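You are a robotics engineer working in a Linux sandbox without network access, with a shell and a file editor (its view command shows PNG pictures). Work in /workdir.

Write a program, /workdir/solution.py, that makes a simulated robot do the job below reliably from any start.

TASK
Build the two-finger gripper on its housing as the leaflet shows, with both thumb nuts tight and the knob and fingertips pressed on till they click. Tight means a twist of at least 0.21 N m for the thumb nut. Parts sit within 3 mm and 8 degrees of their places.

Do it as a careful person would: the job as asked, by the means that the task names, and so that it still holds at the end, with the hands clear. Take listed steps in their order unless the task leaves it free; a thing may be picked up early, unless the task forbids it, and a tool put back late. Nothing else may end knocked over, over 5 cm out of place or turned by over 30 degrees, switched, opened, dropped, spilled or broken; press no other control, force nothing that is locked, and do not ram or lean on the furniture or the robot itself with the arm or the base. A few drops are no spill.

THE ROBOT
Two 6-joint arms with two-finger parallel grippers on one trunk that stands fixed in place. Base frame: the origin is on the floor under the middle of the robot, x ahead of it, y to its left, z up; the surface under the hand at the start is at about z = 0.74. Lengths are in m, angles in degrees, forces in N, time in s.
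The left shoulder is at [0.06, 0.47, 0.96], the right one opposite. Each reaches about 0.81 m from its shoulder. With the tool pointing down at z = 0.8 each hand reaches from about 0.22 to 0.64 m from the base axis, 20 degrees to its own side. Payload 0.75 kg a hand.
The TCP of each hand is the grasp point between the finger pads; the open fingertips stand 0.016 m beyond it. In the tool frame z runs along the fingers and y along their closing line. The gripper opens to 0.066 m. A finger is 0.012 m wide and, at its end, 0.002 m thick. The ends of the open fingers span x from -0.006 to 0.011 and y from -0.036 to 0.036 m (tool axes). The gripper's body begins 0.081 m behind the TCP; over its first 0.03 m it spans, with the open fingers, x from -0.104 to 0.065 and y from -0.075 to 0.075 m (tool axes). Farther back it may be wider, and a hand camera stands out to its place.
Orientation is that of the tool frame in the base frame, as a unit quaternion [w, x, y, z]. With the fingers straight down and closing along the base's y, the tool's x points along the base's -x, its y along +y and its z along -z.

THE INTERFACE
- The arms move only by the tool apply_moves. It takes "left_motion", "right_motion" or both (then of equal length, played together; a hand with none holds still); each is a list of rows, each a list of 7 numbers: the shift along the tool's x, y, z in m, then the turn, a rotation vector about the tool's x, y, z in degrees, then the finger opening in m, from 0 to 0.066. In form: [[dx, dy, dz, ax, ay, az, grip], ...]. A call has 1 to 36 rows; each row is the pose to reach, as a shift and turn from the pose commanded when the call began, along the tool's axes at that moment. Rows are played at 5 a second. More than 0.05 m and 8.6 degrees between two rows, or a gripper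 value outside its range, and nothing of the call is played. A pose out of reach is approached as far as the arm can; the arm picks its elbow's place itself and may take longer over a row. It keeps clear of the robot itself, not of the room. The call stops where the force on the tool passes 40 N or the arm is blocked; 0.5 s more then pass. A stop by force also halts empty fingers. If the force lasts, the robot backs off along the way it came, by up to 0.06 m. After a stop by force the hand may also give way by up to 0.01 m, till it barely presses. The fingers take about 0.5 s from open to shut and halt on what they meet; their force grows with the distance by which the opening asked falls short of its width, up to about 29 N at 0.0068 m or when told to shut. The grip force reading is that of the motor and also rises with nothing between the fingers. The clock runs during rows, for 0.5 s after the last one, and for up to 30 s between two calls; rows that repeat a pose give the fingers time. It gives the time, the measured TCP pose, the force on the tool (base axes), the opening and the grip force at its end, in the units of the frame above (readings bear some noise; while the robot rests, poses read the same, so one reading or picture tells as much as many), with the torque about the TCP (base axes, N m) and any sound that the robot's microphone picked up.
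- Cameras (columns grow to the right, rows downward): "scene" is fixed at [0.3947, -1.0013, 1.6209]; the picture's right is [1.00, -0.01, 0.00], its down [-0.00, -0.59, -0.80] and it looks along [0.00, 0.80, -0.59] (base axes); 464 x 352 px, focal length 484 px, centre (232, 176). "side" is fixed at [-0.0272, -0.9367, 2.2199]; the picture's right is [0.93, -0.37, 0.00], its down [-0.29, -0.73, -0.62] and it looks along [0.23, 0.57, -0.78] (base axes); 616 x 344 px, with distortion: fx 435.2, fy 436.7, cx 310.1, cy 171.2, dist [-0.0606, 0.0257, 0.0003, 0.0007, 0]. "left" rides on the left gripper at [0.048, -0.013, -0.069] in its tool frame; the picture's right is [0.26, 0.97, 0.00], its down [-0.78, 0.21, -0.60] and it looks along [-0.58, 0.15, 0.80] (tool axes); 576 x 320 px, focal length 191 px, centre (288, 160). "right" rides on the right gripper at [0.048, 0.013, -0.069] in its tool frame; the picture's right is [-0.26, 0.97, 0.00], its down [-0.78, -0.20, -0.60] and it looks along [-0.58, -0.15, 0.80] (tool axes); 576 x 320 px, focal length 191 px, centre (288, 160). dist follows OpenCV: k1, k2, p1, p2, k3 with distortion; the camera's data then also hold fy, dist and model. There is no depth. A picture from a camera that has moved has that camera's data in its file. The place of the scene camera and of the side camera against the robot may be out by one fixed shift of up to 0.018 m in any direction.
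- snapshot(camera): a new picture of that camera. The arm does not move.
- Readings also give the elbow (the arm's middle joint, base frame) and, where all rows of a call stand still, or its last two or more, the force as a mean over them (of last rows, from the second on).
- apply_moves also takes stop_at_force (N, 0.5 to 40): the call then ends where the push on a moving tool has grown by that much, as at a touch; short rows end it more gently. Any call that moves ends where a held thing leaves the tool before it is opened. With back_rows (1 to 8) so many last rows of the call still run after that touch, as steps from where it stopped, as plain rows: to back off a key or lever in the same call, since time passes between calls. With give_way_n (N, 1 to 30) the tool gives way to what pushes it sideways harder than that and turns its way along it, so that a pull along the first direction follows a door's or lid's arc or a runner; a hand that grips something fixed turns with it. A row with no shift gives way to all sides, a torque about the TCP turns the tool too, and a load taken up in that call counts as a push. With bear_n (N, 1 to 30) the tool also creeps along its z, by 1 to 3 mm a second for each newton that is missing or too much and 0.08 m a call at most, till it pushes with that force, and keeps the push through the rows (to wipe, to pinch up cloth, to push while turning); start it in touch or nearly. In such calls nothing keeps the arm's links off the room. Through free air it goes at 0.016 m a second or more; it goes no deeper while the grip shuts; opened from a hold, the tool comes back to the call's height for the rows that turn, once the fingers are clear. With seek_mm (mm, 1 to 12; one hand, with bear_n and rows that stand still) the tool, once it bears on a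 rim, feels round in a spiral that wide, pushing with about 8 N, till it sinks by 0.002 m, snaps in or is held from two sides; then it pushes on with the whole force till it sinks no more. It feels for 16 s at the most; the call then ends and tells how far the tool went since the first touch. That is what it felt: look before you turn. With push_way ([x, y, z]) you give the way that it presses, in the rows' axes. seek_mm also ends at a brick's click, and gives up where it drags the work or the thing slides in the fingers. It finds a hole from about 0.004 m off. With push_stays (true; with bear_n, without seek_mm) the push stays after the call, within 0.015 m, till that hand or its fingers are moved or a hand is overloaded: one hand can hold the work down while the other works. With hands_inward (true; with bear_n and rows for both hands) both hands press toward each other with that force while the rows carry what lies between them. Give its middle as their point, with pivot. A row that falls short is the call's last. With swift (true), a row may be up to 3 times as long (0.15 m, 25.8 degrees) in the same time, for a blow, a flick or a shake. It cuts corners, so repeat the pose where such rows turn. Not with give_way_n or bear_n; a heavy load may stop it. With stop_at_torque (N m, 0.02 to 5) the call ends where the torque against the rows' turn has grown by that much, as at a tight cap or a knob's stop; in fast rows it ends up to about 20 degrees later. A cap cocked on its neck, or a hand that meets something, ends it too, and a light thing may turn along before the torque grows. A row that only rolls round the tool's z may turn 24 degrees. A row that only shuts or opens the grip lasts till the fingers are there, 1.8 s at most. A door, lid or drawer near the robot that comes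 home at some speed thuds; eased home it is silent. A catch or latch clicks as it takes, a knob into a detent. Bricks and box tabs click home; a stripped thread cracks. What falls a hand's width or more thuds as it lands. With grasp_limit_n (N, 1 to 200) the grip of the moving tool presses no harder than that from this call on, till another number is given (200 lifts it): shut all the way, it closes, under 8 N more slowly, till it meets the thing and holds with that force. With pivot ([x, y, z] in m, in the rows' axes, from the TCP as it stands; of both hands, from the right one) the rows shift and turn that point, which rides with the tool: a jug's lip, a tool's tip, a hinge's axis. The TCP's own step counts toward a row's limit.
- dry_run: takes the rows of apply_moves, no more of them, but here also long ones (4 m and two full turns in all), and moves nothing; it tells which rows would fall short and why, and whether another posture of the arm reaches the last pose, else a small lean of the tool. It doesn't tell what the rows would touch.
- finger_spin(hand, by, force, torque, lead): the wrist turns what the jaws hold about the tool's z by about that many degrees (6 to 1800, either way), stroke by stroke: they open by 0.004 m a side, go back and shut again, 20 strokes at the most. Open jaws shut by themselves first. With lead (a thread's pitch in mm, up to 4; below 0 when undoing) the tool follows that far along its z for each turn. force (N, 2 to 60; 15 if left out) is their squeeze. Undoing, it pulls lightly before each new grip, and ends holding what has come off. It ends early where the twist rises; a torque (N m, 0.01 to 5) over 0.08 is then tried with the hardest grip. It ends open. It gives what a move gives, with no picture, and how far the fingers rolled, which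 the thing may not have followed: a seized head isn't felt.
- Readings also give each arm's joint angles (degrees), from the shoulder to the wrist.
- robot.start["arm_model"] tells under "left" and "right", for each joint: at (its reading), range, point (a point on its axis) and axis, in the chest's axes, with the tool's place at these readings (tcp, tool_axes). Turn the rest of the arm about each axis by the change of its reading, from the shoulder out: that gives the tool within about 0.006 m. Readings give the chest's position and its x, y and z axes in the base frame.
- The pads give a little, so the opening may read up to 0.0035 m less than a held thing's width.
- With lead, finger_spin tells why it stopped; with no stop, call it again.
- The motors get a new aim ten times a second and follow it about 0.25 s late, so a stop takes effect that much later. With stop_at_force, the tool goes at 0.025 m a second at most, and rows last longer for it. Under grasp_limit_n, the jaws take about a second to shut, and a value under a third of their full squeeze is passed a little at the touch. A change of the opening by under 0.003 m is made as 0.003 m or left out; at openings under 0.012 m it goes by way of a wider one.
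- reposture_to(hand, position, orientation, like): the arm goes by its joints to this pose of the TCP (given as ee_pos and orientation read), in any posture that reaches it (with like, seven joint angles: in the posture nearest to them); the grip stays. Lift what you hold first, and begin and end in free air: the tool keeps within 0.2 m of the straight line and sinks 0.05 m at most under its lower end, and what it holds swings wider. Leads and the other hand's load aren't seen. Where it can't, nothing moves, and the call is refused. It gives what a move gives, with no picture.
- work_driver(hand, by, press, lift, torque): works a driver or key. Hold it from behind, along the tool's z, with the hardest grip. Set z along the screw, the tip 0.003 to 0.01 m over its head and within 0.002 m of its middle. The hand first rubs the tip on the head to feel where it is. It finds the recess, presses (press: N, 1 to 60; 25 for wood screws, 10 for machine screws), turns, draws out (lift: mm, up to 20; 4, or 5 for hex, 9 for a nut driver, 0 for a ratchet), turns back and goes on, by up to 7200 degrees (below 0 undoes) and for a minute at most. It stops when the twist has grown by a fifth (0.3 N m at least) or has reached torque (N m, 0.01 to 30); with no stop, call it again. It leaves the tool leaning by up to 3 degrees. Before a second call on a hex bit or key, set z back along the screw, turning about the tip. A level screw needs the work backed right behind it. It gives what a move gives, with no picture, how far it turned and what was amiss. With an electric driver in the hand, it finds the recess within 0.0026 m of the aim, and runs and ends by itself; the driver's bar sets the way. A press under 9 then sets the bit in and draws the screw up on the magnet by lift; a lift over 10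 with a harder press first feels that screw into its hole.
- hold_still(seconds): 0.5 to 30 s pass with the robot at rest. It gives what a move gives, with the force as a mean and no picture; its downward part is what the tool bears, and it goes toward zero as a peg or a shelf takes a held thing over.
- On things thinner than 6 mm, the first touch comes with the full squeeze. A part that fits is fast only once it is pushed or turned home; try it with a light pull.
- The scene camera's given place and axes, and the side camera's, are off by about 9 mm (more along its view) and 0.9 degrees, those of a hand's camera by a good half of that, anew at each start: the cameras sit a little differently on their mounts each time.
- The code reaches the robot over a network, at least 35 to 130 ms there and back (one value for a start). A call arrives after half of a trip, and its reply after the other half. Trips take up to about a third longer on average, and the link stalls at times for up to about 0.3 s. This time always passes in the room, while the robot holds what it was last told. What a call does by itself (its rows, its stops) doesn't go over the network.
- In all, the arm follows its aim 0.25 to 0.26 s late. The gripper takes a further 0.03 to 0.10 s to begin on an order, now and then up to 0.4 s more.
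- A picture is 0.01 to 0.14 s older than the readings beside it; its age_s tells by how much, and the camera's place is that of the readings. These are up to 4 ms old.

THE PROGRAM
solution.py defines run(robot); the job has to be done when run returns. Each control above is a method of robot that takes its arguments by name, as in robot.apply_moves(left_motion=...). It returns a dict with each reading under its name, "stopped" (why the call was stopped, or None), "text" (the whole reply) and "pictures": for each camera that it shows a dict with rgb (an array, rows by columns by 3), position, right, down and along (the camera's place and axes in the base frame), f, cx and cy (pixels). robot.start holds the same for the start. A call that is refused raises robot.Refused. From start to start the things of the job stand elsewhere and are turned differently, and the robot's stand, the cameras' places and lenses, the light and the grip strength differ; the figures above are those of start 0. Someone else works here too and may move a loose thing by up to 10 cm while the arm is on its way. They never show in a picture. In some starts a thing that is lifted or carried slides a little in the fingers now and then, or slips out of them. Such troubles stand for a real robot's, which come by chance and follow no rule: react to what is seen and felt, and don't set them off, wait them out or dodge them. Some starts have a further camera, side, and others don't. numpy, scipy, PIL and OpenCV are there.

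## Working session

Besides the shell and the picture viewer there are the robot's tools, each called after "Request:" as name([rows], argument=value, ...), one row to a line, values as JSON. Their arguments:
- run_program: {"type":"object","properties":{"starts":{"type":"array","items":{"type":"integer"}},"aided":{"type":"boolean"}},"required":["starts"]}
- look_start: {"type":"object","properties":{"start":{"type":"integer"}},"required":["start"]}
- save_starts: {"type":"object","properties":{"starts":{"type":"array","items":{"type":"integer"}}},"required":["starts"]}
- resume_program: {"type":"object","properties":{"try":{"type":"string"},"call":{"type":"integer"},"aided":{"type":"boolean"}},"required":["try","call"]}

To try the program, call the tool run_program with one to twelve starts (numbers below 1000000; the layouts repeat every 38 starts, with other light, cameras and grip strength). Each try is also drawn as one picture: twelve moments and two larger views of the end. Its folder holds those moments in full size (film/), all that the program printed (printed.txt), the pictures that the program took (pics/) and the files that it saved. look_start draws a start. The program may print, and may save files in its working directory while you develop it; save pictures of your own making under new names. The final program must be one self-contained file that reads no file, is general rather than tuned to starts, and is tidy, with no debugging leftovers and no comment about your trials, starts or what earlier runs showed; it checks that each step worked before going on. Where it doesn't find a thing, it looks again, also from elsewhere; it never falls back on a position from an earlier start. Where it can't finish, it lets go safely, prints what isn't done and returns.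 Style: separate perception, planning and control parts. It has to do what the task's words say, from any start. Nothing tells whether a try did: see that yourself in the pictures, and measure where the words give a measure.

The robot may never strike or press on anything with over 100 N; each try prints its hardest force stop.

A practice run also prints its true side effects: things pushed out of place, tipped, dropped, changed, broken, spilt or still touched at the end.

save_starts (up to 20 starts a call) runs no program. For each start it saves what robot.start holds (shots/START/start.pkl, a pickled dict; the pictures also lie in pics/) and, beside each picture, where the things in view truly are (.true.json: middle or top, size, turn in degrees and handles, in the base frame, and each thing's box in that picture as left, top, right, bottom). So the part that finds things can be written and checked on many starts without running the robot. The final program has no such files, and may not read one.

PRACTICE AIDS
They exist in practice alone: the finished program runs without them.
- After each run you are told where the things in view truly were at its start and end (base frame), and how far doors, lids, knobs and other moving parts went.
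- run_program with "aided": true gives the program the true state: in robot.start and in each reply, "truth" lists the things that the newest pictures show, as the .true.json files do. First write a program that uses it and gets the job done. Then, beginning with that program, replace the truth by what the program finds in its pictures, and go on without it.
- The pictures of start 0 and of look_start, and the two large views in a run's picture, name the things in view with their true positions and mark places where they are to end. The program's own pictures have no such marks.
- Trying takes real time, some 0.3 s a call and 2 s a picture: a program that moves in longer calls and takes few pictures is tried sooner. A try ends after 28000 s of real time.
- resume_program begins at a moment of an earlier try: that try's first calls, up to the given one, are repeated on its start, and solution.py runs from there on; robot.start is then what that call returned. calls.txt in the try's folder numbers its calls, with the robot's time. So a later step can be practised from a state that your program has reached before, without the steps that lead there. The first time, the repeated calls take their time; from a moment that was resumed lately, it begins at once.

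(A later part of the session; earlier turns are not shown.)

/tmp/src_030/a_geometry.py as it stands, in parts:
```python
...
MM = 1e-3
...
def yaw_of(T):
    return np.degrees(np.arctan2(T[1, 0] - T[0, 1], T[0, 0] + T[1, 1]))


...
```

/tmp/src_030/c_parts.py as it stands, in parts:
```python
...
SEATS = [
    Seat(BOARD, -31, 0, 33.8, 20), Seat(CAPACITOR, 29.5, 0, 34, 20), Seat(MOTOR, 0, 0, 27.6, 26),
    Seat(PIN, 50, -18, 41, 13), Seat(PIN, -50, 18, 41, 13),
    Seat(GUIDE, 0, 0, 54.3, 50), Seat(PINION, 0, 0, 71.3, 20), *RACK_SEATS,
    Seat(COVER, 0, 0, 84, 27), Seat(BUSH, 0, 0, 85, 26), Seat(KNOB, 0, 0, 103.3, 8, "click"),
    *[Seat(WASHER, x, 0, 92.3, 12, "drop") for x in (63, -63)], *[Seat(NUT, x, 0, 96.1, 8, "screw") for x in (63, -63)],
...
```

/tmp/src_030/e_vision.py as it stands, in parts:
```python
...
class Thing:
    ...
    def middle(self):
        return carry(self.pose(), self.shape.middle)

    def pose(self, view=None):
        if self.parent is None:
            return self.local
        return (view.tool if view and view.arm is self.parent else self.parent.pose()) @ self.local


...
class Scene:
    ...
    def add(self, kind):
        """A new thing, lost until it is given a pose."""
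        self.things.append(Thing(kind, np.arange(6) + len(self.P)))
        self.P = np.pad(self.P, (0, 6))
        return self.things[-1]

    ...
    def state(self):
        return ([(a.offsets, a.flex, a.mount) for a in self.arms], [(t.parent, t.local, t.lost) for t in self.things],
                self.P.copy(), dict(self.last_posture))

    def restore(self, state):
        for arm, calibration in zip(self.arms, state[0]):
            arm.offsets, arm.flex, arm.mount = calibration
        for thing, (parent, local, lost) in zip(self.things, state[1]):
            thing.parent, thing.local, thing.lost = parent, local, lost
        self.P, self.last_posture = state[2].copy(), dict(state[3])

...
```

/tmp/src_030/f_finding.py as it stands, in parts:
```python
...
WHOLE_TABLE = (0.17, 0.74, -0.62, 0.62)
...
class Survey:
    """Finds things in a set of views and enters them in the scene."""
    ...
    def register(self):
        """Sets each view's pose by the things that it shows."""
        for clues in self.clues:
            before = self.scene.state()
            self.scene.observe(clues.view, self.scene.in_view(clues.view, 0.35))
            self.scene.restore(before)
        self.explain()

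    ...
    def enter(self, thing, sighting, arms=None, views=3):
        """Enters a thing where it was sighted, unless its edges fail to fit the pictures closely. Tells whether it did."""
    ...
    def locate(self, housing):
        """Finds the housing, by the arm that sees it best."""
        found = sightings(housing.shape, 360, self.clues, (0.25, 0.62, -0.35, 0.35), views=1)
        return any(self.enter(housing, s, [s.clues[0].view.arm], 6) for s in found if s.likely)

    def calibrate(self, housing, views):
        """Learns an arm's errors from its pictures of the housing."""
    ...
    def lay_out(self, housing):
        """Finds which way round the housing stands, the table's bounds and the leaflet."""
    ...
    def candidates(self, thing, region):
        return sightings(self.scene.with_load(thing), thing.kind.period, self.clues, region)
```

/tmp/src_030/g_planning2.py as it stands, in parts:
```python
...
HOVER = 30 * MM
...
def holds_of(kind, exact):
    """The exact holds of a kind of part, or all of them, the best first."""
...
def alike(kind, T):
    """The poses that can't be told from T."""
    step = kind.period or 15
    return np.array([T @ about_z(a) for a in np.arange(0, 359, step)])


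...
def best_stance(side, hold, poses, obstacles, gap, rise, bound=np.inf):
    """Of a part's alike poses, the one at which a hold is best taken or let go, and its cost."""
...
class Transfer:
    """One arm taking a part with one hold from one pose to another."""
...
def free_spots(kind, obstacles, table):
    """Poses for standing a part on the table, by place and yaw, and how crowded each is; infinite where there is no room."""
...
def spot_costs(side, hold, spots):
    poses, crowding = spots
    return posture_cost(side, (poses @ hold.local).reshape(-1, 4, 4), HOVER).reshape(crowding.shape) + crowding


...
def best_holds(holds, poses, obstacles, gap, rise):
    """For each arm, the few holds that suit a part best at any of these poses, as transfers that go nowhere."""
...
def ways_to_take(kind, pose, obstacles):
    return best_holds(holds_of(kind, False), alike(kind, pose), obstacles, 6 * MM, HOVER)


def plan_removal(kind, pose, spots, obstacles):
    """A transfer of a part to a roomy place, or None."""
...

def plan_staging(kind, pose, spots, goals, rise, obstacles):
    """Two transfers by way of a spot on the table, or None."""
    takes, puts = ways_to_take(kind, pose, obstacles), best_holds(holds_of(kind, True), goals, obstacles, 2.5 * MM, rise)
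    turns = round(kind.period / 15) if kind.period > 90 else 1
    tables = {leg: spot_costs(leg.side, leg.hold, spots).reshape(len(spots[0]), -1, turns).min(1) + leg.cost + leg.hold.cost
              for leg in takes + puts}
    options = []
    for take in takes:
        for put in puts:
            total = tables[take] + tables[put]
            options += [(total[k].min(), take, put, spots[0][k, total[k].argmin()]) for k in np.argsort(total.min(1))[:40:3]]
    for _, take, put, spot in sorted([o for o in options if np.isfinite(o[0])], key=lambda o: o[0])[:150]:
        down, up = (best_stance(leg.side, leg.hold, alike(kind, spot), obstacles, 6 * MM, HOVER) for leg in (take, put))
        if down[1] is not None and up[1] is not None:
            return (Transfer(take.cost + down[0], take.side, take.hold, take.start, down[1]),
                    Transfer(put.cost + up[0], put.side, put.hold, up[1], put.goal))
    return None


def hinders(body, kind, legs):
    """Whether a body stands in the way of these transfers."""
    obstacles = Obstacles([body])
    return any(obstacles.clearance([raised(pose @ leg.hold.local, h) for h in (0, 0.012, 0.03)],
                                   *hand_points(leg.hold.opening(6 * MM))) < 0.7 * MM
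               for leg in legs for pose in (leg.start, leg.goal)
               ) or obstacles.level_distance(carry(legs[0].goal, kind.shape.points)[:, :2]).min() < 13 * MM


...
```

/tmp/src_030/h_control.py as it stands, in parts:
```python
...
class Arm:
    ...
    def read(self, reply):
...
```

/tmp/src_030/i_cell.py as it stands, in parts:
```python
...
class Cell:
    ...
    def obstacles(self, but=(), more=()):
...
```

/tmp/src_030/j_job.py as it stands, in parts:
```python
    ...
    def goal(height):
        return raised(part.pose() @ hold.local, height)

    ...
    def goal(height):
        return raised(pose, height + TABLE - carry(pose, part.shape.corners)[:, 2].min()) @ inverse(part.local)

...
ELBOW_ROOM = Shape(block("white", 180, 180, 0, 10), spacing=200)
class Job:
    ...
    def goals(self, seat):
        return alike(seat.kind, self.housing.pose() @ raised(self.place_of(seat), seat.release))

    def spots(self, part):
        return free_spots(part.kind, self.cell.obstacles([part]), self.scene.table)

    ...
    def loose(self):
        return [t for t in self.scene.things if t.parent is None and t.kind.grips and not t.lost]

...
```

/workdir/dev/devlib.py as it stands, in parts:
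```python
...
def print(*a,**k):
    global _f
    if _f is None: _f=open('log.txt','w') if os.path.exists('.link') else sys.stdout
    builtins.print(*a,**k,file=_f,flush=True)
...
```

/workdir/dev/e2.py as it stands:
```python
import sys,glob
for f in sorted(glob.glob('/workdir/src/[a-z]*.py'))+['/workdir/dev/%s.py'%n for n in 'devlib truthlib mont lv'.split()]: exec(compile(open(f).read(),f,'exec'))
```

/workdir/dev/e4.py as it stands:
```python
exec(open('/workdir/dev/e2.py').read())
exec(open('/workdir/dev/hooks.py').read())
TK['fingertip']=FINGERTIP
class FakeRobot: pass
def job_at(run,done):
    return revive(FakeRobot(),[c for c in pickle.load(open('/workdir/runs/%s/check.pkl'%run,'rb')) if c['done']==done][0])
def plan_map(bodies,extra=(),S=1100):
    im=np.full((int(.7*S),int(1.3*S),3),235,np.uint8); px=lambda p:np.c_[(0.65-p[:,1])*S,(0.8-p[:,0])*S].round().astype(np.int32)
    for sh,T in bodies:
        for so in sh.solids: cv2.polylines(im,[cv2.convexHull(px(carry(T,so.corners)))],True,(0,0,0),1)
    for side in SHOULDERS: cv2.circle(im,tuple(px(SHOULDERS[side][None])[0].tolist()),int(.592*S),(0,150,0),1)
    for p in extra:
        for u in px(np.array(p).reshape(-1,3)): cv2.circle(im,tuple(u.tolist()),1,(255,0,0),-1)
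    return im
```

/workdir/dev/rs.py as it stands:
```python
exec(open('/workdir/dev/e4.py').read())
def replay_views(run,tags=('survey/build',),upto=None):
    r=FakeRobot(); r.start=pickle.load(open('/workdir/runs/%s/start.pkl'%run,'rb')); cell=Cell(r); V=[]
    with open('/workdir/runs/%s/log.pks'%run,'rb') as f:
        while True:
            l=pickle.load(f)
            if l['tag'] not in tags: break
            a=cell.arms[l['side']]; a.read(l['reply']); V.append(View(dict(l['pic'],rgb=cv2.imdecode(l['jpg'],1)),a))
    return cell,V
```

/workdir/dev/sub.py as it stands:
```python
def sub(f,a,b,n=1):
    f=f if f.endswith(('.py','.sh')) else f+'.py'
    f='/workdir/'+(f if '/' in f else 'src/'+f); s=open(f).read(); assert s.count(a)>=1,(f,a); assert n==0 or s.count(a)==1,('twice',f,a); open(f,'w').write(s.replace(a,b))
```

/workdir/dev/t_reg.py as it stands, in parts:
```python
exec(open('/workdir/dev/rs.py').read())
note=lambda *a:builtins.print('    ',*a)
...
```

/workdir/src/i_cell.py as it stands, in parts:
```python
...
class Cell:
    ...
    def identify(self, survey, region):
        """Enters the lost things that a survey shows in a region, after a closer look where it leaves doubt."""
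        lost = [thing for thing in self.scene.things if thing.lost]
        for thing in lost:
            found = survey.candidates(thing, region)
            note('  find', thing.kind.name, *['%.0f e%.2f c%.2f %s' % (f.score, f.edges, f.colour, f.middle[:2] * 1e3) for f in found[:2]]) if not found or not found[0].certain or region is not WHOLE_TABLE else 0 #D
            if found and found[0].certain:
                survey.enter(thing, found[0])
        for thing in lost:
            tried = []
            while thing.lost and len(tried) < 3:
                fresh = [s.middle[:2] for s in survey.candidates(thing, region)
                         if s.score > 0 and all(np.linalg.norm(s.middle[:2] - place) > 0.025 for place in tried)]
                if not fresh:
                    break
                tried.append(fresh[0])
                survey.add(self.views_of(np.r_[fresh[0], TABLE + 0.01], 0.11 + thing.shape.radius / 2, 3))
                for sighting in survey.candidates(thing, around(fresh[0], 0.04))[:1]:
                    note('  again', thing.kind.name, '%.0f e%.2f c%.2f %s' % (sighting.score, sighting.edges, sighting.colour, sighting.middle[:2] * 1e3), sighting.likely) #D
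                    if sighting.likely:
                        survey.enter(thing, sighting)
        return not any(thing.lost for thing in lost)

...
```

View /workdir/v/m.png

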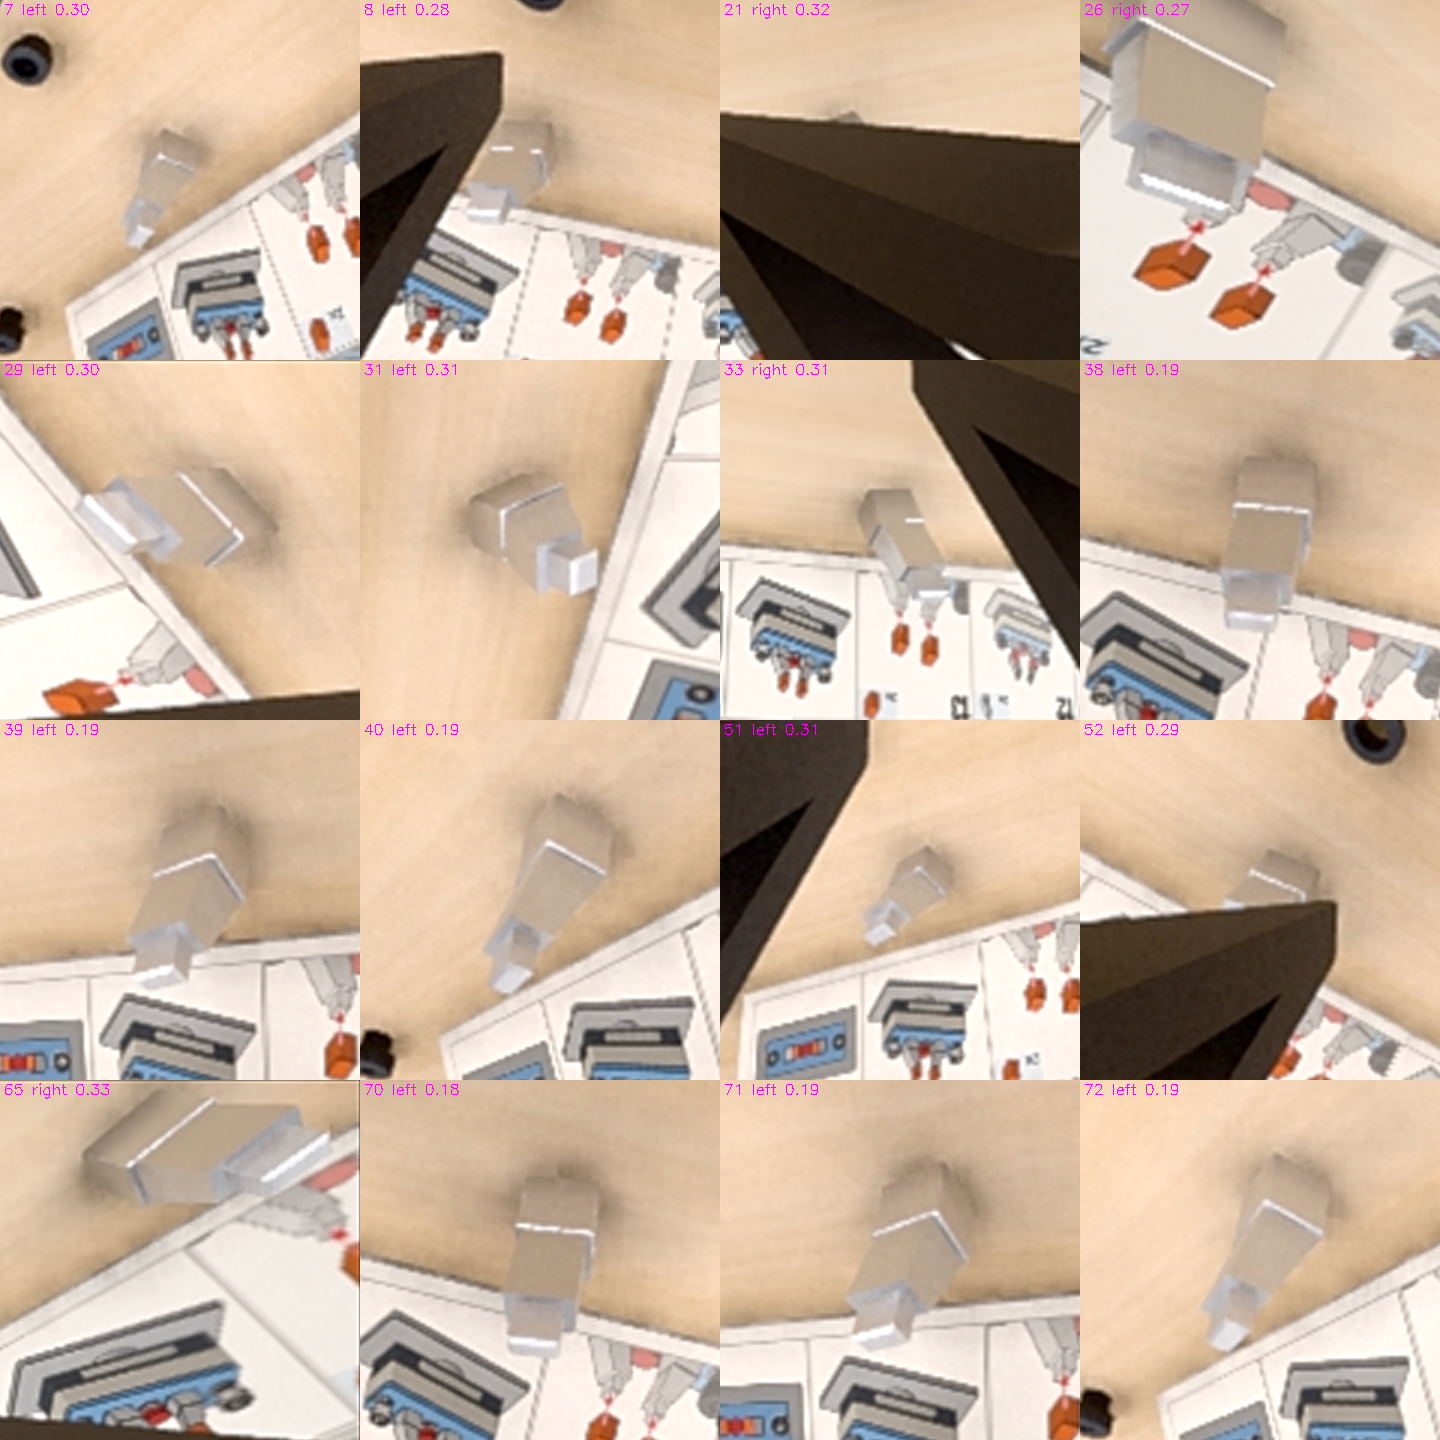

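```bash
cd /workdir; grep -n "FAIR\b.*=\|SURE =" src/e_vision.py | head -3; cat > /tmp/q.py <<'E'
exec(open('/workdir/dev/rs.py').read())
note=lambda *a:builtins.print('    ',*a)
cell,V=replay_views('030_start6',('survey/build','identify/survey')); print(len(V))
sv=Survey(cell.scene); sv.add(V[:26]); sc=cell.scene; H=cell.housing; ok=sv.locate(H)
sv.calibrate(H,V[26:29]); sv.calibrate(H,V[29:32]); sv.lay_out(H)
for t in [t for t in sc.things if t.lost]:
    t0=time.time(); f=sv.candidates(t,WHOLE_TABLE); t1=time.time()
    if f and f[0].certain: sv.enter(t,f[0]); print(t.kind.name,'%.2f  %.1fs %.1fs'%(sv.quality,t1-t0,time.time()-t1))
F=[t for t in sc.things if t.lost]
for t in F:
    for s in sv.candidates(t,WHOLE_TABLE)[:4]:
        st=sc.state(); sv.enter(t,s); print('far',s.middle,'%.0f e%.2f c%.2f'%(s.score,s.edges,s.colour),'q %.2f'%sv.quality); sc.restore(st); sv.register()
    break
sv.add(V[32:41])
for s in sv.candidates(t,WHOLE_TABLE)[:4]:
    st=sc.state(); sv.enter(t,s); print('near',s.middle,'%.0f e%.2f c%.2f'%(s.score,s.edges,s.colour),'q %.2f'%sv.quality, t.middle(), yaw_of(t.pose())); sc.restore(st); sv.register()
E
python3 /tmp/q.py
```

```text
144:FAIR, SURE = 0.47, 0.64
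114
cover 0.80  1.8s 1.6s
washer holder 0.75  2.9s 2.1s
rack guide 0.77  1.8s 2.4s
fingertip 0.83  1.1s 0.4s
fingertip 0.83  1.1s 0.4s
knob 0.81  0.5s 0.3s
thumb nut 0.79  0.6s 0.4s
thumb nut 0.76  0.6s 0.4s
driver board 0.77  1.7s 0.3s
capacitor 0.80  0.5s 0.4s
pinion 0.73  1.5s 0.4s
guide bush 0.75  0.6s 0.5s
rack 0.70  3.7s 0.4s
rack 0.70  32.6s 0.5s
motor 0.75  1.2s 0.5s
dowel pin 0.73  0.7s 0.4s
dowel pin 0.75  1.1s 0.5s
far [ 0.53 -0.08  0.77] 37 e0.37 c0.42 q 0.64
far [0.64 0.07 0.77] 19 e0.31 c0.29 q 0.64
       enter finger 0.33 0.25/139 0.38/61 0.35/136 0.53/79 0.30/70
far [0.45 0.32 0.77] 15 e0.48 c0.41 q 0.33
       enter finger 0.34 0.50/28 0.35/148 0.29/131 0.54/69 0.29/63
far [0.45 0.33 0.77] 11 e0.42 c0.23 q 0.34
near [ 0.53 -0.08  0.77] 65 e0.46 c0.53 q 0.68 [ 0.53 -0.08  0.77] -12.840627765006598
```

```bash
cd /workdir; cat > /tmp/q2.py <<'E'
exec(open('/workdir/dev/e4.py').read())
note=lambda *a:builtins.print('    ',*a)
job=job_at('030_start7',5); cell=job.cell; seat=SEATS[5]; kind=seat.kind; rise=seat.entry+16*MM; goals=job.goals(seat)
part=[t for t in job.scene.things if t.kind is kind][0]
print(job.scene.table, part.pose()[:3,3], yaw_of(part.pose()), job.housing.pose()[:3,3])
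ob=cell.obstacles([part])
print('takes',[(t.side,t.hold.lean,t.hold.cant,t.hold.skew,round(t.cost,1)) for t in ways_to_take(kind,part.pose(),ob)])
print('puts',[(t.side,t.hold.lean,t.hold.cant,t.hold.skew,round(t.cost,1)) for t in best_holds(holds_of(kind,True),goals,ob,2.5*MM,rise)])
sp=job.spots(part); print(len(sp[0]))
fixed=cell.obstacles(job.loose()+[part]); legs=plan_staging(kind, part.pose(), free_spots(kind, fixed, job.scene.table), goals, rise, fixed)
print(legs and [(l.side,l.hold.lean,l.start[:2,3],l.goal[:2,3],yaw_of(l.goal)) for l in legs])
if legs:
  for o in job.loose():
    if o is not part and hinders((o.shape,o.pose()),kind,legs): 
        kept = cell.obstacles(more=[(ELBOW_ROOM, legs[0].start), (ELBOW_ROOM, legs[0].goal)])
        fs=free_spots(o.kind, kept, job.scene.table)
        print(o.kind.name,o.middle(),len(fs[0]),len(ways_to_take(o.kind,o.pose(),cell.obstacles([o]))),plan_removal(o.kind, o.pose(), fs, cell.obstacles([o])))
cv2.imwrite('v/m.png',plan_map(cell.obstacles().bodies,[sp[0][:,0,:3,3]] if len(sp[0]) else []))
E
python3 /tmp/q2.py
```

```text
(np.float64(0.2600000000000001), 0.8, np.float64(-0.688), np.float64(0.6920000000000013)) [0.34 0.23 0.74] 85.36779597520183 [ 0.49 -0.08  0.74]
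takes [('left', 0, 0, 0, np.float64(0.1)), ('left', 8, 0, 0, np.float64(0.7)), ('left', -8, 0, 0, np.float64(1.4)), ('left', 0, 5, 0, np.float64(1.8))]
puts [('right', 15, 0, 0, np.float64(2.1)), ('right', 8, 0, 0, np.float64(2.6)), ('right', -8, 0, 0, np.float64(3.3)), ('right', -15, 0, 0, np.float64(3.9))]
160
None
```

View /workdir/v/m.png

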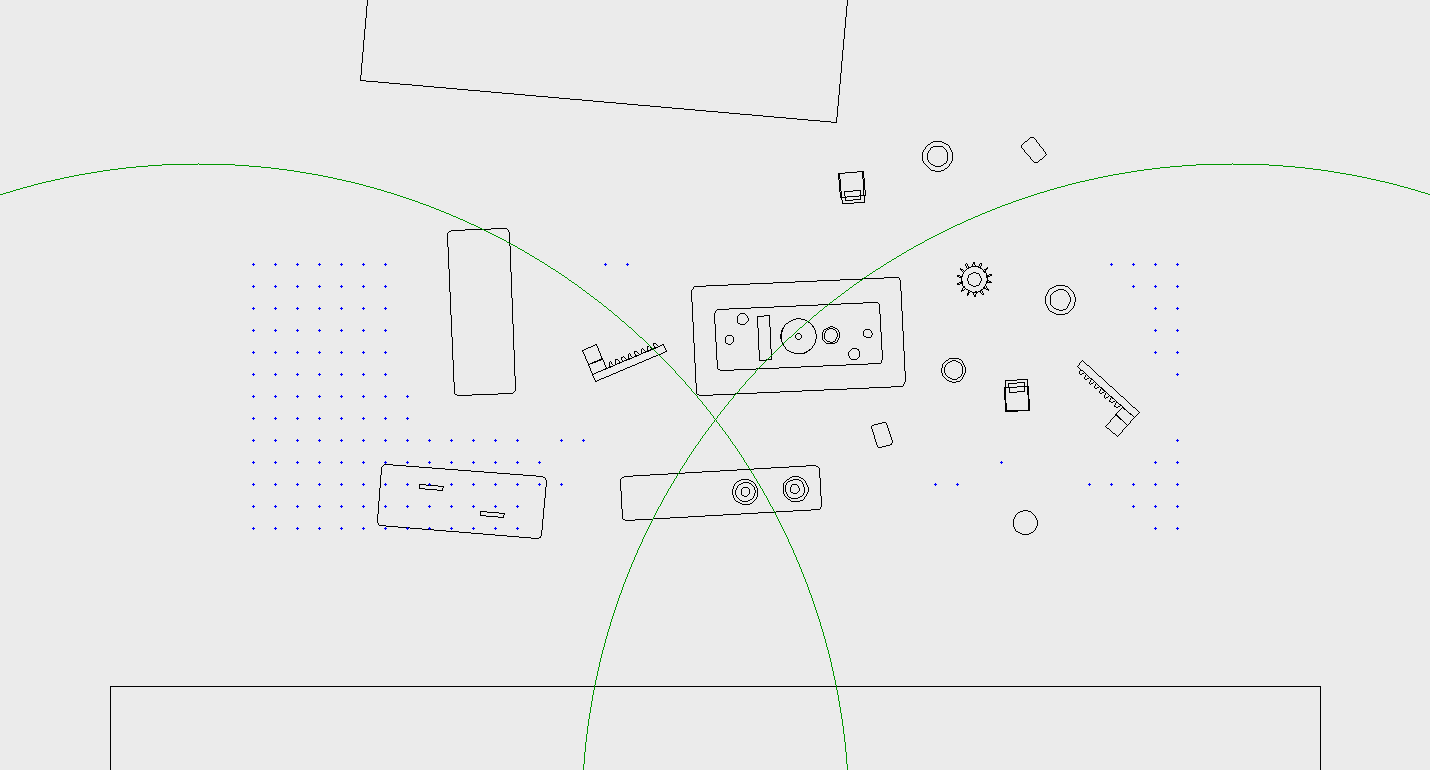

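```bash
cd /workdir; cat dev/t_plan.py; cat > /tmp/ed.py <<'E'
exec(open('dev/sub.py').read())
s=open('src/g_planning2.py').read()
a=s.index('def plan_staging'); b=s.index('def hinders')
s=s[:a]+'''def plan_relay(kind, takes, puts, spots, obstacles):
    """The best spot on the table for passing a part from one of the takes to one of the puts, as two transfers, or None."""
    turns = round(kind.period / 15) if kind.period > 90 else 1
    tables = [np.array([spot_costs(leg.side, leg.hold, spots).reshape(len(spots[0]), -1, turns).min(1).ravel()
                        + leg.cost + leg.hold.cost for leg in legs]) for legs in (takes, puts)]
    least = tables[0].min(0) + tables[1].min(0)

    def end(legs, costs, spot):
        for k in [k for k in np.argsort(costs)[:8] if np.isfinite(costs[k])]:
            cost, pose = best_stance(legs[k].side, legs[k].hold, alike(kind, spot), obstacles, 6 * MM, HOVER)
            if pose is not None:
                return costs[k], Transfer(legs[k].cost + cost, legs[k].side, legs[k].hold, legs[k].start, pose)
        return np.inf, None

    best, bound = None, np.inf
    for k in np.argsort(least)[:400]:
        if least[k] >= bound - 1:
            break
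        spot = spots[0][k // turns, k % turns]
        first, down = end(takes, tables[0][:, k], spot)
        second, up = end(puts, tables[1][:, k], spot) if down else (np.inf, None)
        if first + second < bound:
            best, bound = (down, Transfer(up.cost, up.side, up.hold, up.goal, up.start)), first + second
    return best


def plan_staging(kind, pose, spots, goals, rise, obstacles):
    """Two transfers by way of a spot on the table, or None. Where need be, the second only brings the part nearer its goal."""
    takes, puts = ways_to_take(kind, pose, obstacles), best_holds(holds_of(kind, True), goals, obstacles, 2.5 * MM, rise)
    if not takes or not puts or not len(spots[0]):
        return None
    legs = plan_relay(kind, takes, puts, spots, obstacles)
    if legs or {leg.side for leg in takes} & {leg.side for leg in puts}:
        return legs
    far = [hold for hold in holds_of(kind, False) if not hold.skew and hold.cant % 10 == 0]
    takes += [take for hold in far for take in best_holds([hold], alike(kind, pose), obstacles, 6 * MM, HOVER)]
    return plan_relay(kind, takes, [Transfer(hold.cost, puts[0].side, hold, goals[0], goals[0]) for hold in far], spots, obstacles)


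'''+s[b:]
open('src/g_planning2.py','w').write(s)
E
python3 /tmp/ed.py; cat dev/e2.py | head -20; cat >> /tmp/q2.py <<'E'
t0=time.time(); legs=plan_staging(kind, part.pose(), sp, goals, rise, ob); print(time.time()-t0)
print(legs and [(l.side,l.hold.lean,l.hold.cant,l.cost,l.start[:2,3],l.goal[:2,3],yaw_of(l.goal)) for l in legs])
E
python3 /tmp/q2.py
```

```text
exec(open('/workdir/dev/e4.py').read())
note=lambda *a:None
POOL=np.array([t['centre'][:2] for s in range(28) for t in truth(s) if t['name'] in ('gripper finger','guide bush','pinion','toothed rack')])
def truth_job(s):
    rng=np.random.default_rng(s); s%=100
    job=job_at('026_start4',0); sc=job.scene; T=truth(s); sc.fixtures[1:]=[(LEAFLET,frame([0.68,0,TABLE]))]
    for t in sc.things:
        if t.kind is not WASHER: t.lost=True
    W=[np.array(t['centre']) for t in T if t['name']=='thick washer']
    for t in T:
        k=TK[t['name']]
        if k is not WASHER:
            th=[x for x in sc.things if x.kind is k and x.lost][0]; sc.put(th,None,tpose(t),spread(0,0))
    W.sort(key=lambda w:-w[1]); d=unit(W[1]-W[0]); h=[x for x in sc.things if x.kind is HOLDER][0]
    sc.put(h,None,about_z(np.degrees(np.arctan2(d[1],d[0])),np.r_[(W[0]-d*0.0225)[:2],TABLE]),spread(0,0))
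    for t in sc.things:
        if t.lost:
            ob=job.cell.obstacles()
            for k in rng.permutation(len(POOL)):
                if ob.level_distance(POOL[k:k+1])[0]>0.045: break
            sc.put(t,None,about_z(rng.uniform(0,360),np.r_[POOL[k],TABLE]),spread(0,0))
    return job
def simulate(job):
    c=job.cell; sc=c.scene; out=[]
    for seat in SEATS:
        for _ in range(8):
            parts=[t for t in sc.things if t.kind is seat.kind and not t.gone() and t not in job.placed.values()]
            if not parts: out.append('NOPART '+seat.kind.name); break
            try:
                early=job.shut_in(seat)
                if early: out.append('E')
                part,plan,direct=(*early,False) if early else job.choose(seat,parts,seat.entry+16*MM)
            except Setback as e:
                out.append('DEAD:'+seat.kind.name); part=parts[0]; direct=True; plan=None
            if plan and (not direct and (early or plan.cost>5 or part.kind is not seat.kind) or plan.cost>12): out.append('%s%s %s%d%s%s c%.0f'%('' if direct else 'mv ',part.kind.name[-6:],plan.side[0],plan.hold.lean,'/%d/%d'%(plan.hold.cant,plan.hold.skew) if not plan.hold.exact else '','',plan.cost))
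            if direct:
                sc.put(part,job.housing,seat.local,spread(0,0)); job.placed[seat]=part
                if seat.how=='screw':
                    st=plan_strokes(job.housing.pose()@frame(raised(seat.local,seat.release)[:3,3]),c.obstacles([part]))
                    out+=['NOSTROKES'] if st is None else ['N%s%d:%d'%(st.side[0],st.lean,np.ptp(st.headings))] if st.lean else []
                break
            sc.put(part,None,plan.goal,spread(0,0))
        else: out.append('LOOP')
    return out
if __name__=='__main__':
  for r in sys.argv[1:]:
    t0=time.time(); o=simulate(truth_job(int(r)) if r.isdigit() else job_at(r,0)); print(r,'%.0fs'%(time.time()-t0),'; '.join(o))
import sys,glob
for f in sorted(glob.glob('/workdir/src/[a-z]*.py'))+['/workdir/dev/%s.py'%n for n in 'devlib truthlib mont lv'.split()]: exec(compile(open(f).read(),f,'exec'))
(np.float64(0.2600000000000001), 0.8, np.float64(-0.688), np.float64(0.6920000000000013)) [0.34 0.23 0.74] 85.36779597520183 [ 0.49 -0.08  0.74]
takes [('left', 0, 0, 0, np.float64(0.1)), ('left', 8, 0, 0, np.float64(0.7)), ('left', -8, 0, 0, np.float64(1.4)), ('left', 0, 5, 0, np.float64(1.8))]
puts [('right', 15, 0, 0, np.float64(2.1)), ('right', 8, 0, 0, np.float64(2.6)), ('right', -8, 0, 0, np.float64(3.3)), ('right', -15, 0, 0, np.float64(3.9))]
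160
[('left', 0, array([0.34, 0.23]), array([0.46, 0.08]), np.float64(29.999999999999996)), ('right', 36, array([0.46, 0.08]), array([ 0.49, -0.08]), np.float64(-87.34550688577482))]
rack [0.48 0.08 0.76] 192 8 <__main__.Transfer object at 0x7fe7f57a9630>
0.4011871814727783
[('left', 0, 0, np.float64(0.20685451664528715), array([0.34, 0.23]), array([0.32, 0.18]), np.float64(-90.00000000000001)), ('right', 36, -10, np.float64(15.946734041859337), array([0.32, 0.18]), array([ 0.49, -0.08]), np.float64(-87.34550688577482))]
```

```bash
cd /workdir; export OMP_NUM_THREADS=1; (python3 dev/t_plan.py 030_start7 030_start12 030_start16 030_start17 030_start18 030_start19 030_start20 030_start21 030_start22 030_start23 030_start24 25 26 27 > /tmp/a.txt 2>&1 &  python3 dev/t_plan.py 026_start{0,1,2,3,4,5} 027_start{8,9,10,11,13,14,15} > /tmp/b.txt 2>&1; wait); cat /tmp/a.txt /tmp/b.txt | cut -c1-260
```

```text
030_start7 18s mv acitor l36 c11; mv  guide r36/-10/0 c17; cover l43 c25; Nr36:88; mv finger r22/5/0 c10
030_start12 9s mv motor r29 c20; E; mv knob r22 c5; mv cover l8/0/0 c12; cover r29 c12; Nr22:88
030_start16 8s el pin l29 c13; Nl36:88
030_start17 11s mb nut l43 c23
030_start18 41s mv finger l22 c10; mv gertip l15/0/10 c8
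030_start19 25s pinion l36 c15; mv rack r22 c7; Nl22:88; mv mb nut r36 c12; mv finger l29/-10/0 c16
030_start20 14s 
030_start21 7s mb nut r43 c15; Nl43:88; mv gertip r22 c6
030_start22 17s mv mb nut r29 c8; gertip r43 c20
030_start23 8s mv finger r15 c5
030_start24 9s mv motor r43 c16; cover l29 c13; Nl22:88
25 11s 
26 9s  board l36 c16; mv rack l22/-5/0 c8; mv cover l0 c5; Nr36:88; mv finger l36/-5/-10 c16
27 12s cover l29 c14; Nr15:88; gertip l36 c17
026_start0 12s 
026_start1 7s mv rack r22/10/0 c10; mv cover l8/5/0 c13; Nl15:88
026_start2 10s E; mv mb nut l43 c18; mv cover l0/0/0 c9; Nl22:88
026_start3 21s E; mv gertip l36/10/10 c18; mv rack r15/-5/0 c9; Nr15:88
026_start4 7s 
026_start5 4s Nr15:88
027_start8 7s el pin r36 c13; Nl29:88
027_start9 13s E; mv mb nut r36 c11; Nr15:88; mb nut r43 c20; mv gertip r43/10/0 c26
027_start10 8s mv rack r36/5/10 c16; Nl29:88; mv finger r15 c7
027_start11 8s  board l-29 c12; mv cover l0 c5; cover r29 c13; knob r43 c16; Nr22:88; Nl29:88; finger r36 c14
027_start13 10s 
027_start14 12s E; mv mb nut r29 c7; mv cover l8/5/0 c14; Nl22:88
027_start15 17s E; mv e bush l15 c4
```

```bash
cd /workdir; for a in "16 14" "20 15" "23 14" "17 15"; do set -- $a; echo == $a; sed -n "/CHECKPOINT $2 /,/CHECKPOINT $(($2+1)) /p" runs/030_start$1/log.txt | grep -B7 -A5 SETBACK | cut -c1-220; done
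```

```text
== 16 14
  see #156 [-0.15 -0.79  0.1 ] 
  stroke 88 gap 3.3 [-2.61 -2.68 -2.74] [-7.4  4.9 -0.4] [ 0.14 -0.53  0.08] g 26.3 
  see #157 [-0.2  -0.21 -0.28] 
  stroke 88 gap 2.9 [-2.9  -4.66 -1.26] [-6.3  4.7  0.9] [ 0.14 -0.54  0.08] g 26.3 
  see #158 [-0.06 -0.22  0.06] 
  stroke 88 gap 2.5 [-3.32 -5.91 -1.07] [-7.7  5.7  0. ] [ 0.19 -0.36  0.12] g 26.4 
  see #159 [ 0.13  0.31 -0.  ] housing 0.25 rack 0.44
SETBACK the housing is not where it was
  find housing 220 e0.58 c0.60 [461.58  39.91]
REFOUND housing False [1.34 6.13 0.01]
STROKES left 29 [352. 264.]
  see #164 [-0.46 -0.39 -1.45] housing 0.71
  see #165 [-0.01 -0.08  0.03] 
== 20 15
  see #144 [ 0.35 -0.69 -0.05] 
  see #145 [ 0.21 -0.49 -0.14] 
  closed 26.6 27.9 [-0.95 -0.49  0.42 -0.26 -0.33  0.43]
  see #146 [0.17 0.03 0.08] thumb nu 0.67
  in hand [ 0.05 -0.25  0.07 -0.03  0.2   0.02]
  see #147 [-1.4   0.04  0.02] housing 0.54 thumb nu 0.67
  see #148 [ 0.2  -0.08 -0.79] housing 0.42 thumb nu 0.68
SETBACK the housing is not where it was
  find housing 233 e0.61 c0.66 [394.97  50.38]
REFOUND housing False [-0.01 -0.05  0.  ]
  see #153 [0.02 0.07 0.32] housing 0.55 thumb nu 0.67
  see #154 [ 0.02 -0.07 -0.8 ] thumb nu 0.68
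  entry [-0.24  0.49  0.96  0.14  0.    0.06]
== 23 14
  see #125 [-0.43 -1.19 -0.38] housing 0.58
  see #126 [-0.06 -0.26  0.17] housing 0.69
  closed 26.3 33.2 [-0.48 -0.29  0.42 -0.14  0.2   0.08]
  see #127 [0.21 0.01 0.39] housing 0.57 thumb nu 0.75
  in hand [-0.33 -0.09  0.4  -0.01  0.51  0.04]
  see #128 [-1.07  1.17 -0.78] thumb nu 0.73
  see #129 [ 0.02 -0.01 -0.39] housing 0.40 thumb nu 0.73
SETBACK the housing is not where it was
  find housing 273 e0.66 c0.64 [408.23  49.95]
REFOUND housing False [ 0.1  -0.17 -0.01]
  see #134 [0.06 0.02 0.06] housing 0.64 thumb nu 0.74
  see #135 [-0.08 -0.16  0.13] housing 0.59 thumb nu 0.75
  entry [ 0.05 -0.26 -0.09 -0.06  0.02 -0.08]
== 17 15
  DOWN [ 0.05  0.05  6.49 -0.15 -0.03 -0.25]
  first stroke 32 [-11.4   5.9   1.7] [-0.03 -0.15  0.08] 
  let go [ 0.52  1.62  1.37  0.15 -0.13  0.68]
  see #163  housing 0.86
  SEATED thumb nut [-0.15 -0.08  6.21] 0.81
STROKES left 0 [208. -80.]
travel stopped left hand out of reach, approached as far as the arm can: row 2 (row 2: joint 5 at its end (1 is at the shoulder); short by 0.012 m and 0.0 degrees) [-3.3  2.  -2.2] 0.0415
SETBACK the hand was stopped on its way
STROKES left 0 [208. -80.]
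  see #164 [-0.04  0.06 -0.41] housing 0.81
  see #165 [ 0.01  0.2  -0.02] housing 0.82
  stroke 288 gap 5.4 [-0.58 -0.61  0.83] [-3.9  3.1  2.6] [-0.13  0.02  0.02] g 26.4 
  see #166 [ 0.06  0.1  -0.06] housing 0.81
```

```bash
cd /workdir; sed -n "/CHECKPOINT 14 /,/CHECKPOINT 15 /p" runs/030_start16/log.txt | cut -c1-200 | sed -n '10,75p'; sed -n '/^class Strokes/,$p' src/g_planning3.py
```

```text
  see #142 [-0.16  0.31 -0.53] housing 0.63 thumb nu 0.68
  entry [-0.26 -0.29 -0.75  0.07 -0.26 -0.27]
  lower 6.5/-2(-0.6,0.5)-2 5.4/1(0.8,-0.2)7 5.3/4(0.9,-0.3)7
  see #143 [ 0.12 -0.13  0.19] housing 0.70 thumb nu 0.70
  DOWN [ 0.85 -0.71  5.54  0.17  0.15 -0.26]
  first stroke 56 [-11.9   8.3   1.5] [-0.02 -0.3   0.11] 
  see #144  housing 0.67
  SEATED thumb nut [ 0.05 -0.12  6.81] 0.74
STROKES left 36 [  0. -88.]
  see #145 [-0.6  -0.97  0.69] 
  see #146 [-0.05 -0.13 -0.27] 
  stroke 87 gap 6.7 [ 0.04  0.5  -0.39] [-9.8  5.5  1.2] [-0.15 -0.16  0.05] g 26.3 
  see #147 [-0.35 -0.66  0.01] 
  stroke 88 gap 6.4 [-0.03 -0.24  0.61] [-7.8  4.1 -0.6] [-0.14 -0.18  0.08] g 26.4 
  see #148 [-0.28 -0.77  0.27] 
  stroke 88 gap 6.1 [-0.39 -1.18 -0.03] [-7.2  4.5  0.1] [ 0.15 -0.09  0.09] g 26.4 
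  see #149 [-0.21 -0.47  0.16] 
  stroke 88 gap 5.8 [-0.59  0.72 -2.55] [-8.   3.9  1.9] [-0.14 -0.27  0.1 ] g 26.4 
  see #150 [-0.21 -0.26 -0.15] 
  stroke 88 gap 5.4 [-0.74 -1.18 -0.85] [-7.4  4.1  0.2] [-0.09 -0.36  0.09] g 26.5 
  see #151 [-0.33 -0.63 -0.06] 
  stroke 88 gap 5.2 [-0.97 -1.76 -2.07] [-7.1  4.8 -0.1] [-0.01 -0.38  0.09] g 26.5 
  see #152 [-0.23 -0.89  0.17] housing 0.59
  stroke 88 gap 4.9 [-1.51 -1.82 -1.97] [-6.7  3.6 -1. ] [ 0.07 -0.42  0.12] g 26.5 
  see #153 [-0.26 -0.29  0.02] 
  stroke 88 gap 4.6 [-1.65 -1.09 -2.89] [-5.8  4.3  2.1] [ 0.07 -0.41  0.08] g 26.4 
  see #154 [-0.24 -0.52 -0.09] 
  stroke 88 gap 4.2 [-1.41 -3.32 -0.65] [-4.9  1.1 -0.7] [ 0.02 -0.5   0.08] g 26.4 
  see #155 [-0.27 -0.69 -0.15] 
  stroke 88 gap 4.0 [-2.42 -3.19 -1.33] [-8.8  6.6  0.2] [ 0.11 -0.49  0.13] g 26.4 
  see #156 [-0.15 -0.79  0.1 ] 
  stroke 88 gap 3.3 [-2.61 -2.68 -2.74] [-7.4  4.9 -0.4] [ 0.14 -0.53  0.08] g 26.3 
  see #157 [-0.2  -0.21 -0.28] 
  stroke 88 gap 2.9 [-2.9  -4.66 -1.26] [-6.3  4.7  0.9] [ 0.14 -0.54  0.08] g 26.3 
  see #158 [-0.06 -0.22  0.06] 
  stroke 88 gap 2.5 [-3.32 -5.91 -1.07] [-7.7  5.7  0. ] [ 0.19 -0.36  0.12] g 26.4 
  see #159 [ 0.13  0.31 -0.  ] housing 0.25 rack 0.44
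SETBACK the housing is not where it was
  find housing 220 e0.58 c0.60 [461.58  39.91]
REFOUND housing False [1.34 6.13 0.01]
STROKES left 29 [352. 264.]
  see #164 [-0.46 -0.39 -1.45] housing 0.71
  see #165 [-0.01 -0.08  0.03] 
  stroke 88 gap 2.4 [-0.19  0.85  0.3 ] [-7.3  2.9 -0.3] [ 0.12 -0.24  0.09] g 26.3 
  see #166 [-0.04  0.05  0.1 ] 
  stroke 88 gap 2.0 [-0.19  0.87 -1.36] [-7.7  4.3  0.7] [-0.16 -0.47  0.16] g 26.3 
  see #167 [-0.03 -0.01  0.03] 
  stroke 88 gap 1.7 [-0.33 -0.34 -0.93] [-7.   2.6  1.4] [ 0.07 -0.25  0.05] g 26.4 
  see #168 [ 0.05 -0.17 -0.13] 
  stroke 87 gap 1.3 [-0.31 -0.25 -0.83] [-5.7  2.7  0.4] [-0.23 -0.37  0.06] g 26.4 
  see #169 [-0.14 -0.51  0.14] 
  stroke 88 gap 0.9 [-0.43  0.34 -2.  ] [-10.1   5.9  -0.6] [-0.06 -0.3   0.06] g 26.7 
  see #170 [-0.   -0.07  0.07] 
  stroke 88 gap 0.5 [-0.42  1.11 -0.72] [-10.4   5.4   0.1] [ 0.04 -0.34  0.08] g 26.4 
  see #171 [ 0.03  0.01 -0.07] 
  stroke 87 gap 0.3 [-0.69  2.56 -3.16] [-7.7  2.5 -0.5] [ 0.01 -0.27  0.29] g 26.3 
  see #172 [-0.08 -0.18  0.03] 
    [call 851] stopped in row 2 (left hand): the torque grew by the amount asked
  stroke 1 gap 0.1 [-0.92 -0.11 -1.08] [-3.   4.3 -6. ] [-0.18 -0.08 -0.27] g 26.4 stopped in row 2 (left hand): the torque grew by the amount asked
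  see #173 [-0.06  0.41  0.03] 
  run down 616 gap -0.8
  see #174 [-0.16 -0.02 -0.31] housing 0.83
  see #175 [ 0.16 -0.13 -0.47] housing 0.83
  tighten 0.33 idle [ 0.05  0.01  0.02  0.    0.03 -0.01  0.05  0.    0.05] 4:M0.35 e0.1 F14
  see #176 [0.02 0.13 0.02] housing 0.71
CHECKPOINT 15 call 879
class Strokes:
    """The headings through which one hand, leaning by so much, can carry a nut round clockwise."""

    GAP = 7 * MM

    def __init__(self, side, lean, headings):
        self.side, self.lean, self.headings = side, lean, headings
        self.hold = Hold(NUT.grips[0], 0, lean, 11)

    def tool(self, nut, heading, firm=False):
        """An upright hand has the nut on its roll axis, unless the grip is to be firm."""
        return nut @ about_z(heading) @ self.hold.local @ frame([0 if self.lean else PAD[0] - (3 if firm else 0.5) * MM, 0, 0])

    def heading(self, nut, tool):
        return yaw_of((inverse(nut) @ tool)[:3, :3] @ leaning(0, self.lean).T)


def plan_strokes(nut, obstacles):
    """The strokes that screw a nut down soonest, or None."""
    best = -np.inf, None
    for lean in (0, 8, 15, 22, 29, 36, 43):
        for side in SHOULDERS:
            strokes = Strokes(side, lean, np.arange(360, -361, -8.0))
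            tools = np.array([strokes.tool(nut, heading) for heading in strokes.headings])
            q, outline = backward(side, tools), hand_points(strokes.hold.opening(Strokes.GAP))
            free = (reachable(side, tools, 11 * MM) & reachable(side, raised(tools, 25 * MM))
                    & (np.abs(q[:, 3]) < 70) & (np.abs(q[:, 5]) < 160))
            for k in np.flatnonzero(free):
                free[k] = obstacles.clearance([tools[k], raised(tools[k], -6 * MM)], *outline, 5 * MM) > 1.5 * MM
            ends = np.flatnonzero(np.diff(np.r_[0, free, 0]))
            for first, last in zip(ends[::2], ends[1::2]):
                spare = max(last - first - (12 if lean else 37), 0)
                run = slice(first + spare // 2, last - (spare + 1) // 2)
                tight = np.clip(1 - (REACH - wrist_distance(side, tools[run]).max()) / 0.04, 0, 1)
                score = 8 * (last - first - spare) - 0.6 * lean - 15 * tight + 30 * (lean == 0)
                if last - first > 3 and score > best[0]:
                    best = score, Strokes(side, lean, strokes.headings[run])
    return best[1]
```

```bash
cd /workdir; for s in 6 12 16 17 18 19 20 21 22 23 24; do echo -n "$s: "; grep -E "SEATED (rack |finger)" runs/030_start$s/log.txt | grep -v guide | sed -E 's/ *SEATED (rack|fingertip|finger) \[ *([-0-9.]+) +([-0-9.]+) +([-0-9.]+) *\].*/\1 \2,\2x\3/; s/,[-0-9.]+x/,/' | tr '\n' '|'; echo; done; for s in 20 22 24; do sed -n '/CHECKPOINT 7 /,/CHECKPOINT 9 /p' runs/030_start$s/log.txt | grep -E "lower|entry|DOWN|SEATED" | cut -c1-250; done
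```

```text
6: rack 0.,0.09|rack 0.1,-0.01|finger 0.56,0.26|
12: rack 0.13,0.06|rack -0.02,0.03|finger -0.79,-0.13|finger -0.74,-0.61|fingertip 0.3,-0.12|fingertip -0.77,-0.66|
16: rack 0.01,-0.14|rack -0.02,0.02|finger 0.19,-0.8|finger 0.57,-0.14|fingertip -0.22,-0.7|fingertip 0.45,0.04|
17: rack 0.04,0.11|rack -0.09,0.08|finger 0.64,0.69|finger 0.41,-0.15|fingertip 1.,0.68|fingertip -0.5,0.01|
18: rack 0.03,0.08|rack -0.17,0.1|finger 0.47,0.04|finger -1.74,0.15|fingertip 0.27,-0.43|fingertip -1.6,0.36|
19: rack 0.02,-0.09|rack -0.,0.13|finger -0.31,0.17|finger -0.44,-0.06|fingertip -0.17,-0.06|fingertip -0.26,-0.39|
20: rack 0.07,-0.08|rack -0.01,0.18|finger -0.28,0.12|finger -0.35,0.2|fingertip 1.32,-0.03|fingertip -1.07,0.27|
21: rack -0.53,-0.06|rack -0.06,0.12|finger -0.92,0.49|finger 0.24,0.32|fingertip -0.98,0.57|fingertip -1.41,0.43|
22: rack 0.1,-0.24|rack 0.04,-0.03|finger -0.63,0.47|finger -0.46,0.04|fingertip -0.53,0.14|fingertip 0.31,0.37|
23: rack 0.,-0.29|rack -0.11,0.11|finger -0.88,0.07|finger 0.29,-0.03|fingertip -0.91,0.59|fingertip 0.42,-0.15|
24: rack -0.01,0.17|rack 0.09,0.09|finger -0.06,0.21|finger 0.94,0.07|fingertip -0.12,0.41|fingertip -0.55,0.02|
  entry [-0.34 -0.06  0.07  0.15  0.05 -0.02]
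  lower 12.9/0(0.4,0.4)1 11.2/1(0.6,1.0)1 8.1/1(0.2,0.2)2 4.5/-0(-0.2,-0.5)-1 1.7/-0(0.3,0.5)1 0.5/1(0.4,0.0)0 0.2/3(0.5,1.3)3 -0.0/6(0.5,1.4)6r-4
  DOWN [-0.3  -0.05  0.54  0.14  0.06  0.18]
  SEATED rack [ 0.07 -0.08  0.24] 0.62 0.54 0.43 0.34
  entry [-0.05  0.35 -0.12 -0.04  0.14  0.03]
  lower 12.9/0(-1.4,-0.7)0 11.1/1(-0.3,0.2)-0 1.1/-7(-0.5,-1.9)3 0.8/2(0.1,0.4)1 0.1/4(0.6,1.3)12r8
  DOWN [ 0.73  1.2  -0.12  0.37 -0.12 -0.16]
  SEATED rack [-0.01  0.18  0.21] 0.69
  lower 1.1/1(1.2,1.9)0 -0.2/2(1.1,1.4)9 -0.2/4(1.0,1.1)7r-2
  entry [-0.36  0.2  -1.03 -0.19  0.06 -0.1 ]
  lower 14.3/1(0.3,-0.7)1 9.8/-1(-0.8,0.4)-0 6.9/-0(-0.3,1.0)1 4.6/0(-0.5,0.7)-1 2.4/0(0.1,0.1)-0 0.2/1(0.3,-0.3)8 0.2/3(0.4,-0.3)6
  DOWN [-0.3  -0.21  0.22 -0.04 -0.08 -0.15]
  SEATED rack [ 0.1  -0.24 -0.01] 0.67
  lower 2.9/0(-0.4,0.5)1 1.5/2(1.1,2.8)1 0.6/3(0.8,2.4)6
  entry [ 0.43 -0.45  0.77 -0.2  -0.22 -0.11]
  lower 11.7/-0(-0.1,-0.4)3 9.4/0(0.9,0.4)1 6.3/-0(0.3,1.3)2 4.2/0(-0.0,1.8)0 2.6/1(0.1,1.1)0 0.2/1(0.2,-0.6)3 0.1/4(0.2,-0.7)3 -0.3/6(0.3,-0.4)7r-4
  DOWN [ 0.22 -0.59 -0.05 -0.11 -0.16  0.12]
  SEATED rack [ 0.04 -0.03  0.54] 0.79
  entry [-0.1   0.13  0.18  0.19 -0.12 -0.02]
  lower 9.7/-3(-0.6,-1.0)-1 8.0/1(0.5,0.4)1 6.1/1(0.3,0.7)2 2.1/-0(-0.3,-0.2)1 0.8/1(-0.5,-0.6)1 0.5/3(0.5,0.5)6
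  DOWN [ 0.54  0.31  0.38  0.19 -0.18 -0.15]
  SEATED rack [-0.01  0.17  0.16] 0.61 0.47 0.49 0.32
  entry [ 0.13 -0.16  0.58  0.13 -0.03  0.05]
  lower 10.5/-1(0.3,0.0)1 5.8/-2(-0.2,-0.4)1 3.9/1(0.5,0.7)1 2.1/1(0.2,0.5)1 0.2/2(0.2,0.9)0 0.0/4(0.5,1.2)10r-2
  DOWN [ 0.21  0.08  0.5  -0.1  -0.11  0.14]
  SEATED rack [ 0.09  0.09 -0.58] 0.64
```

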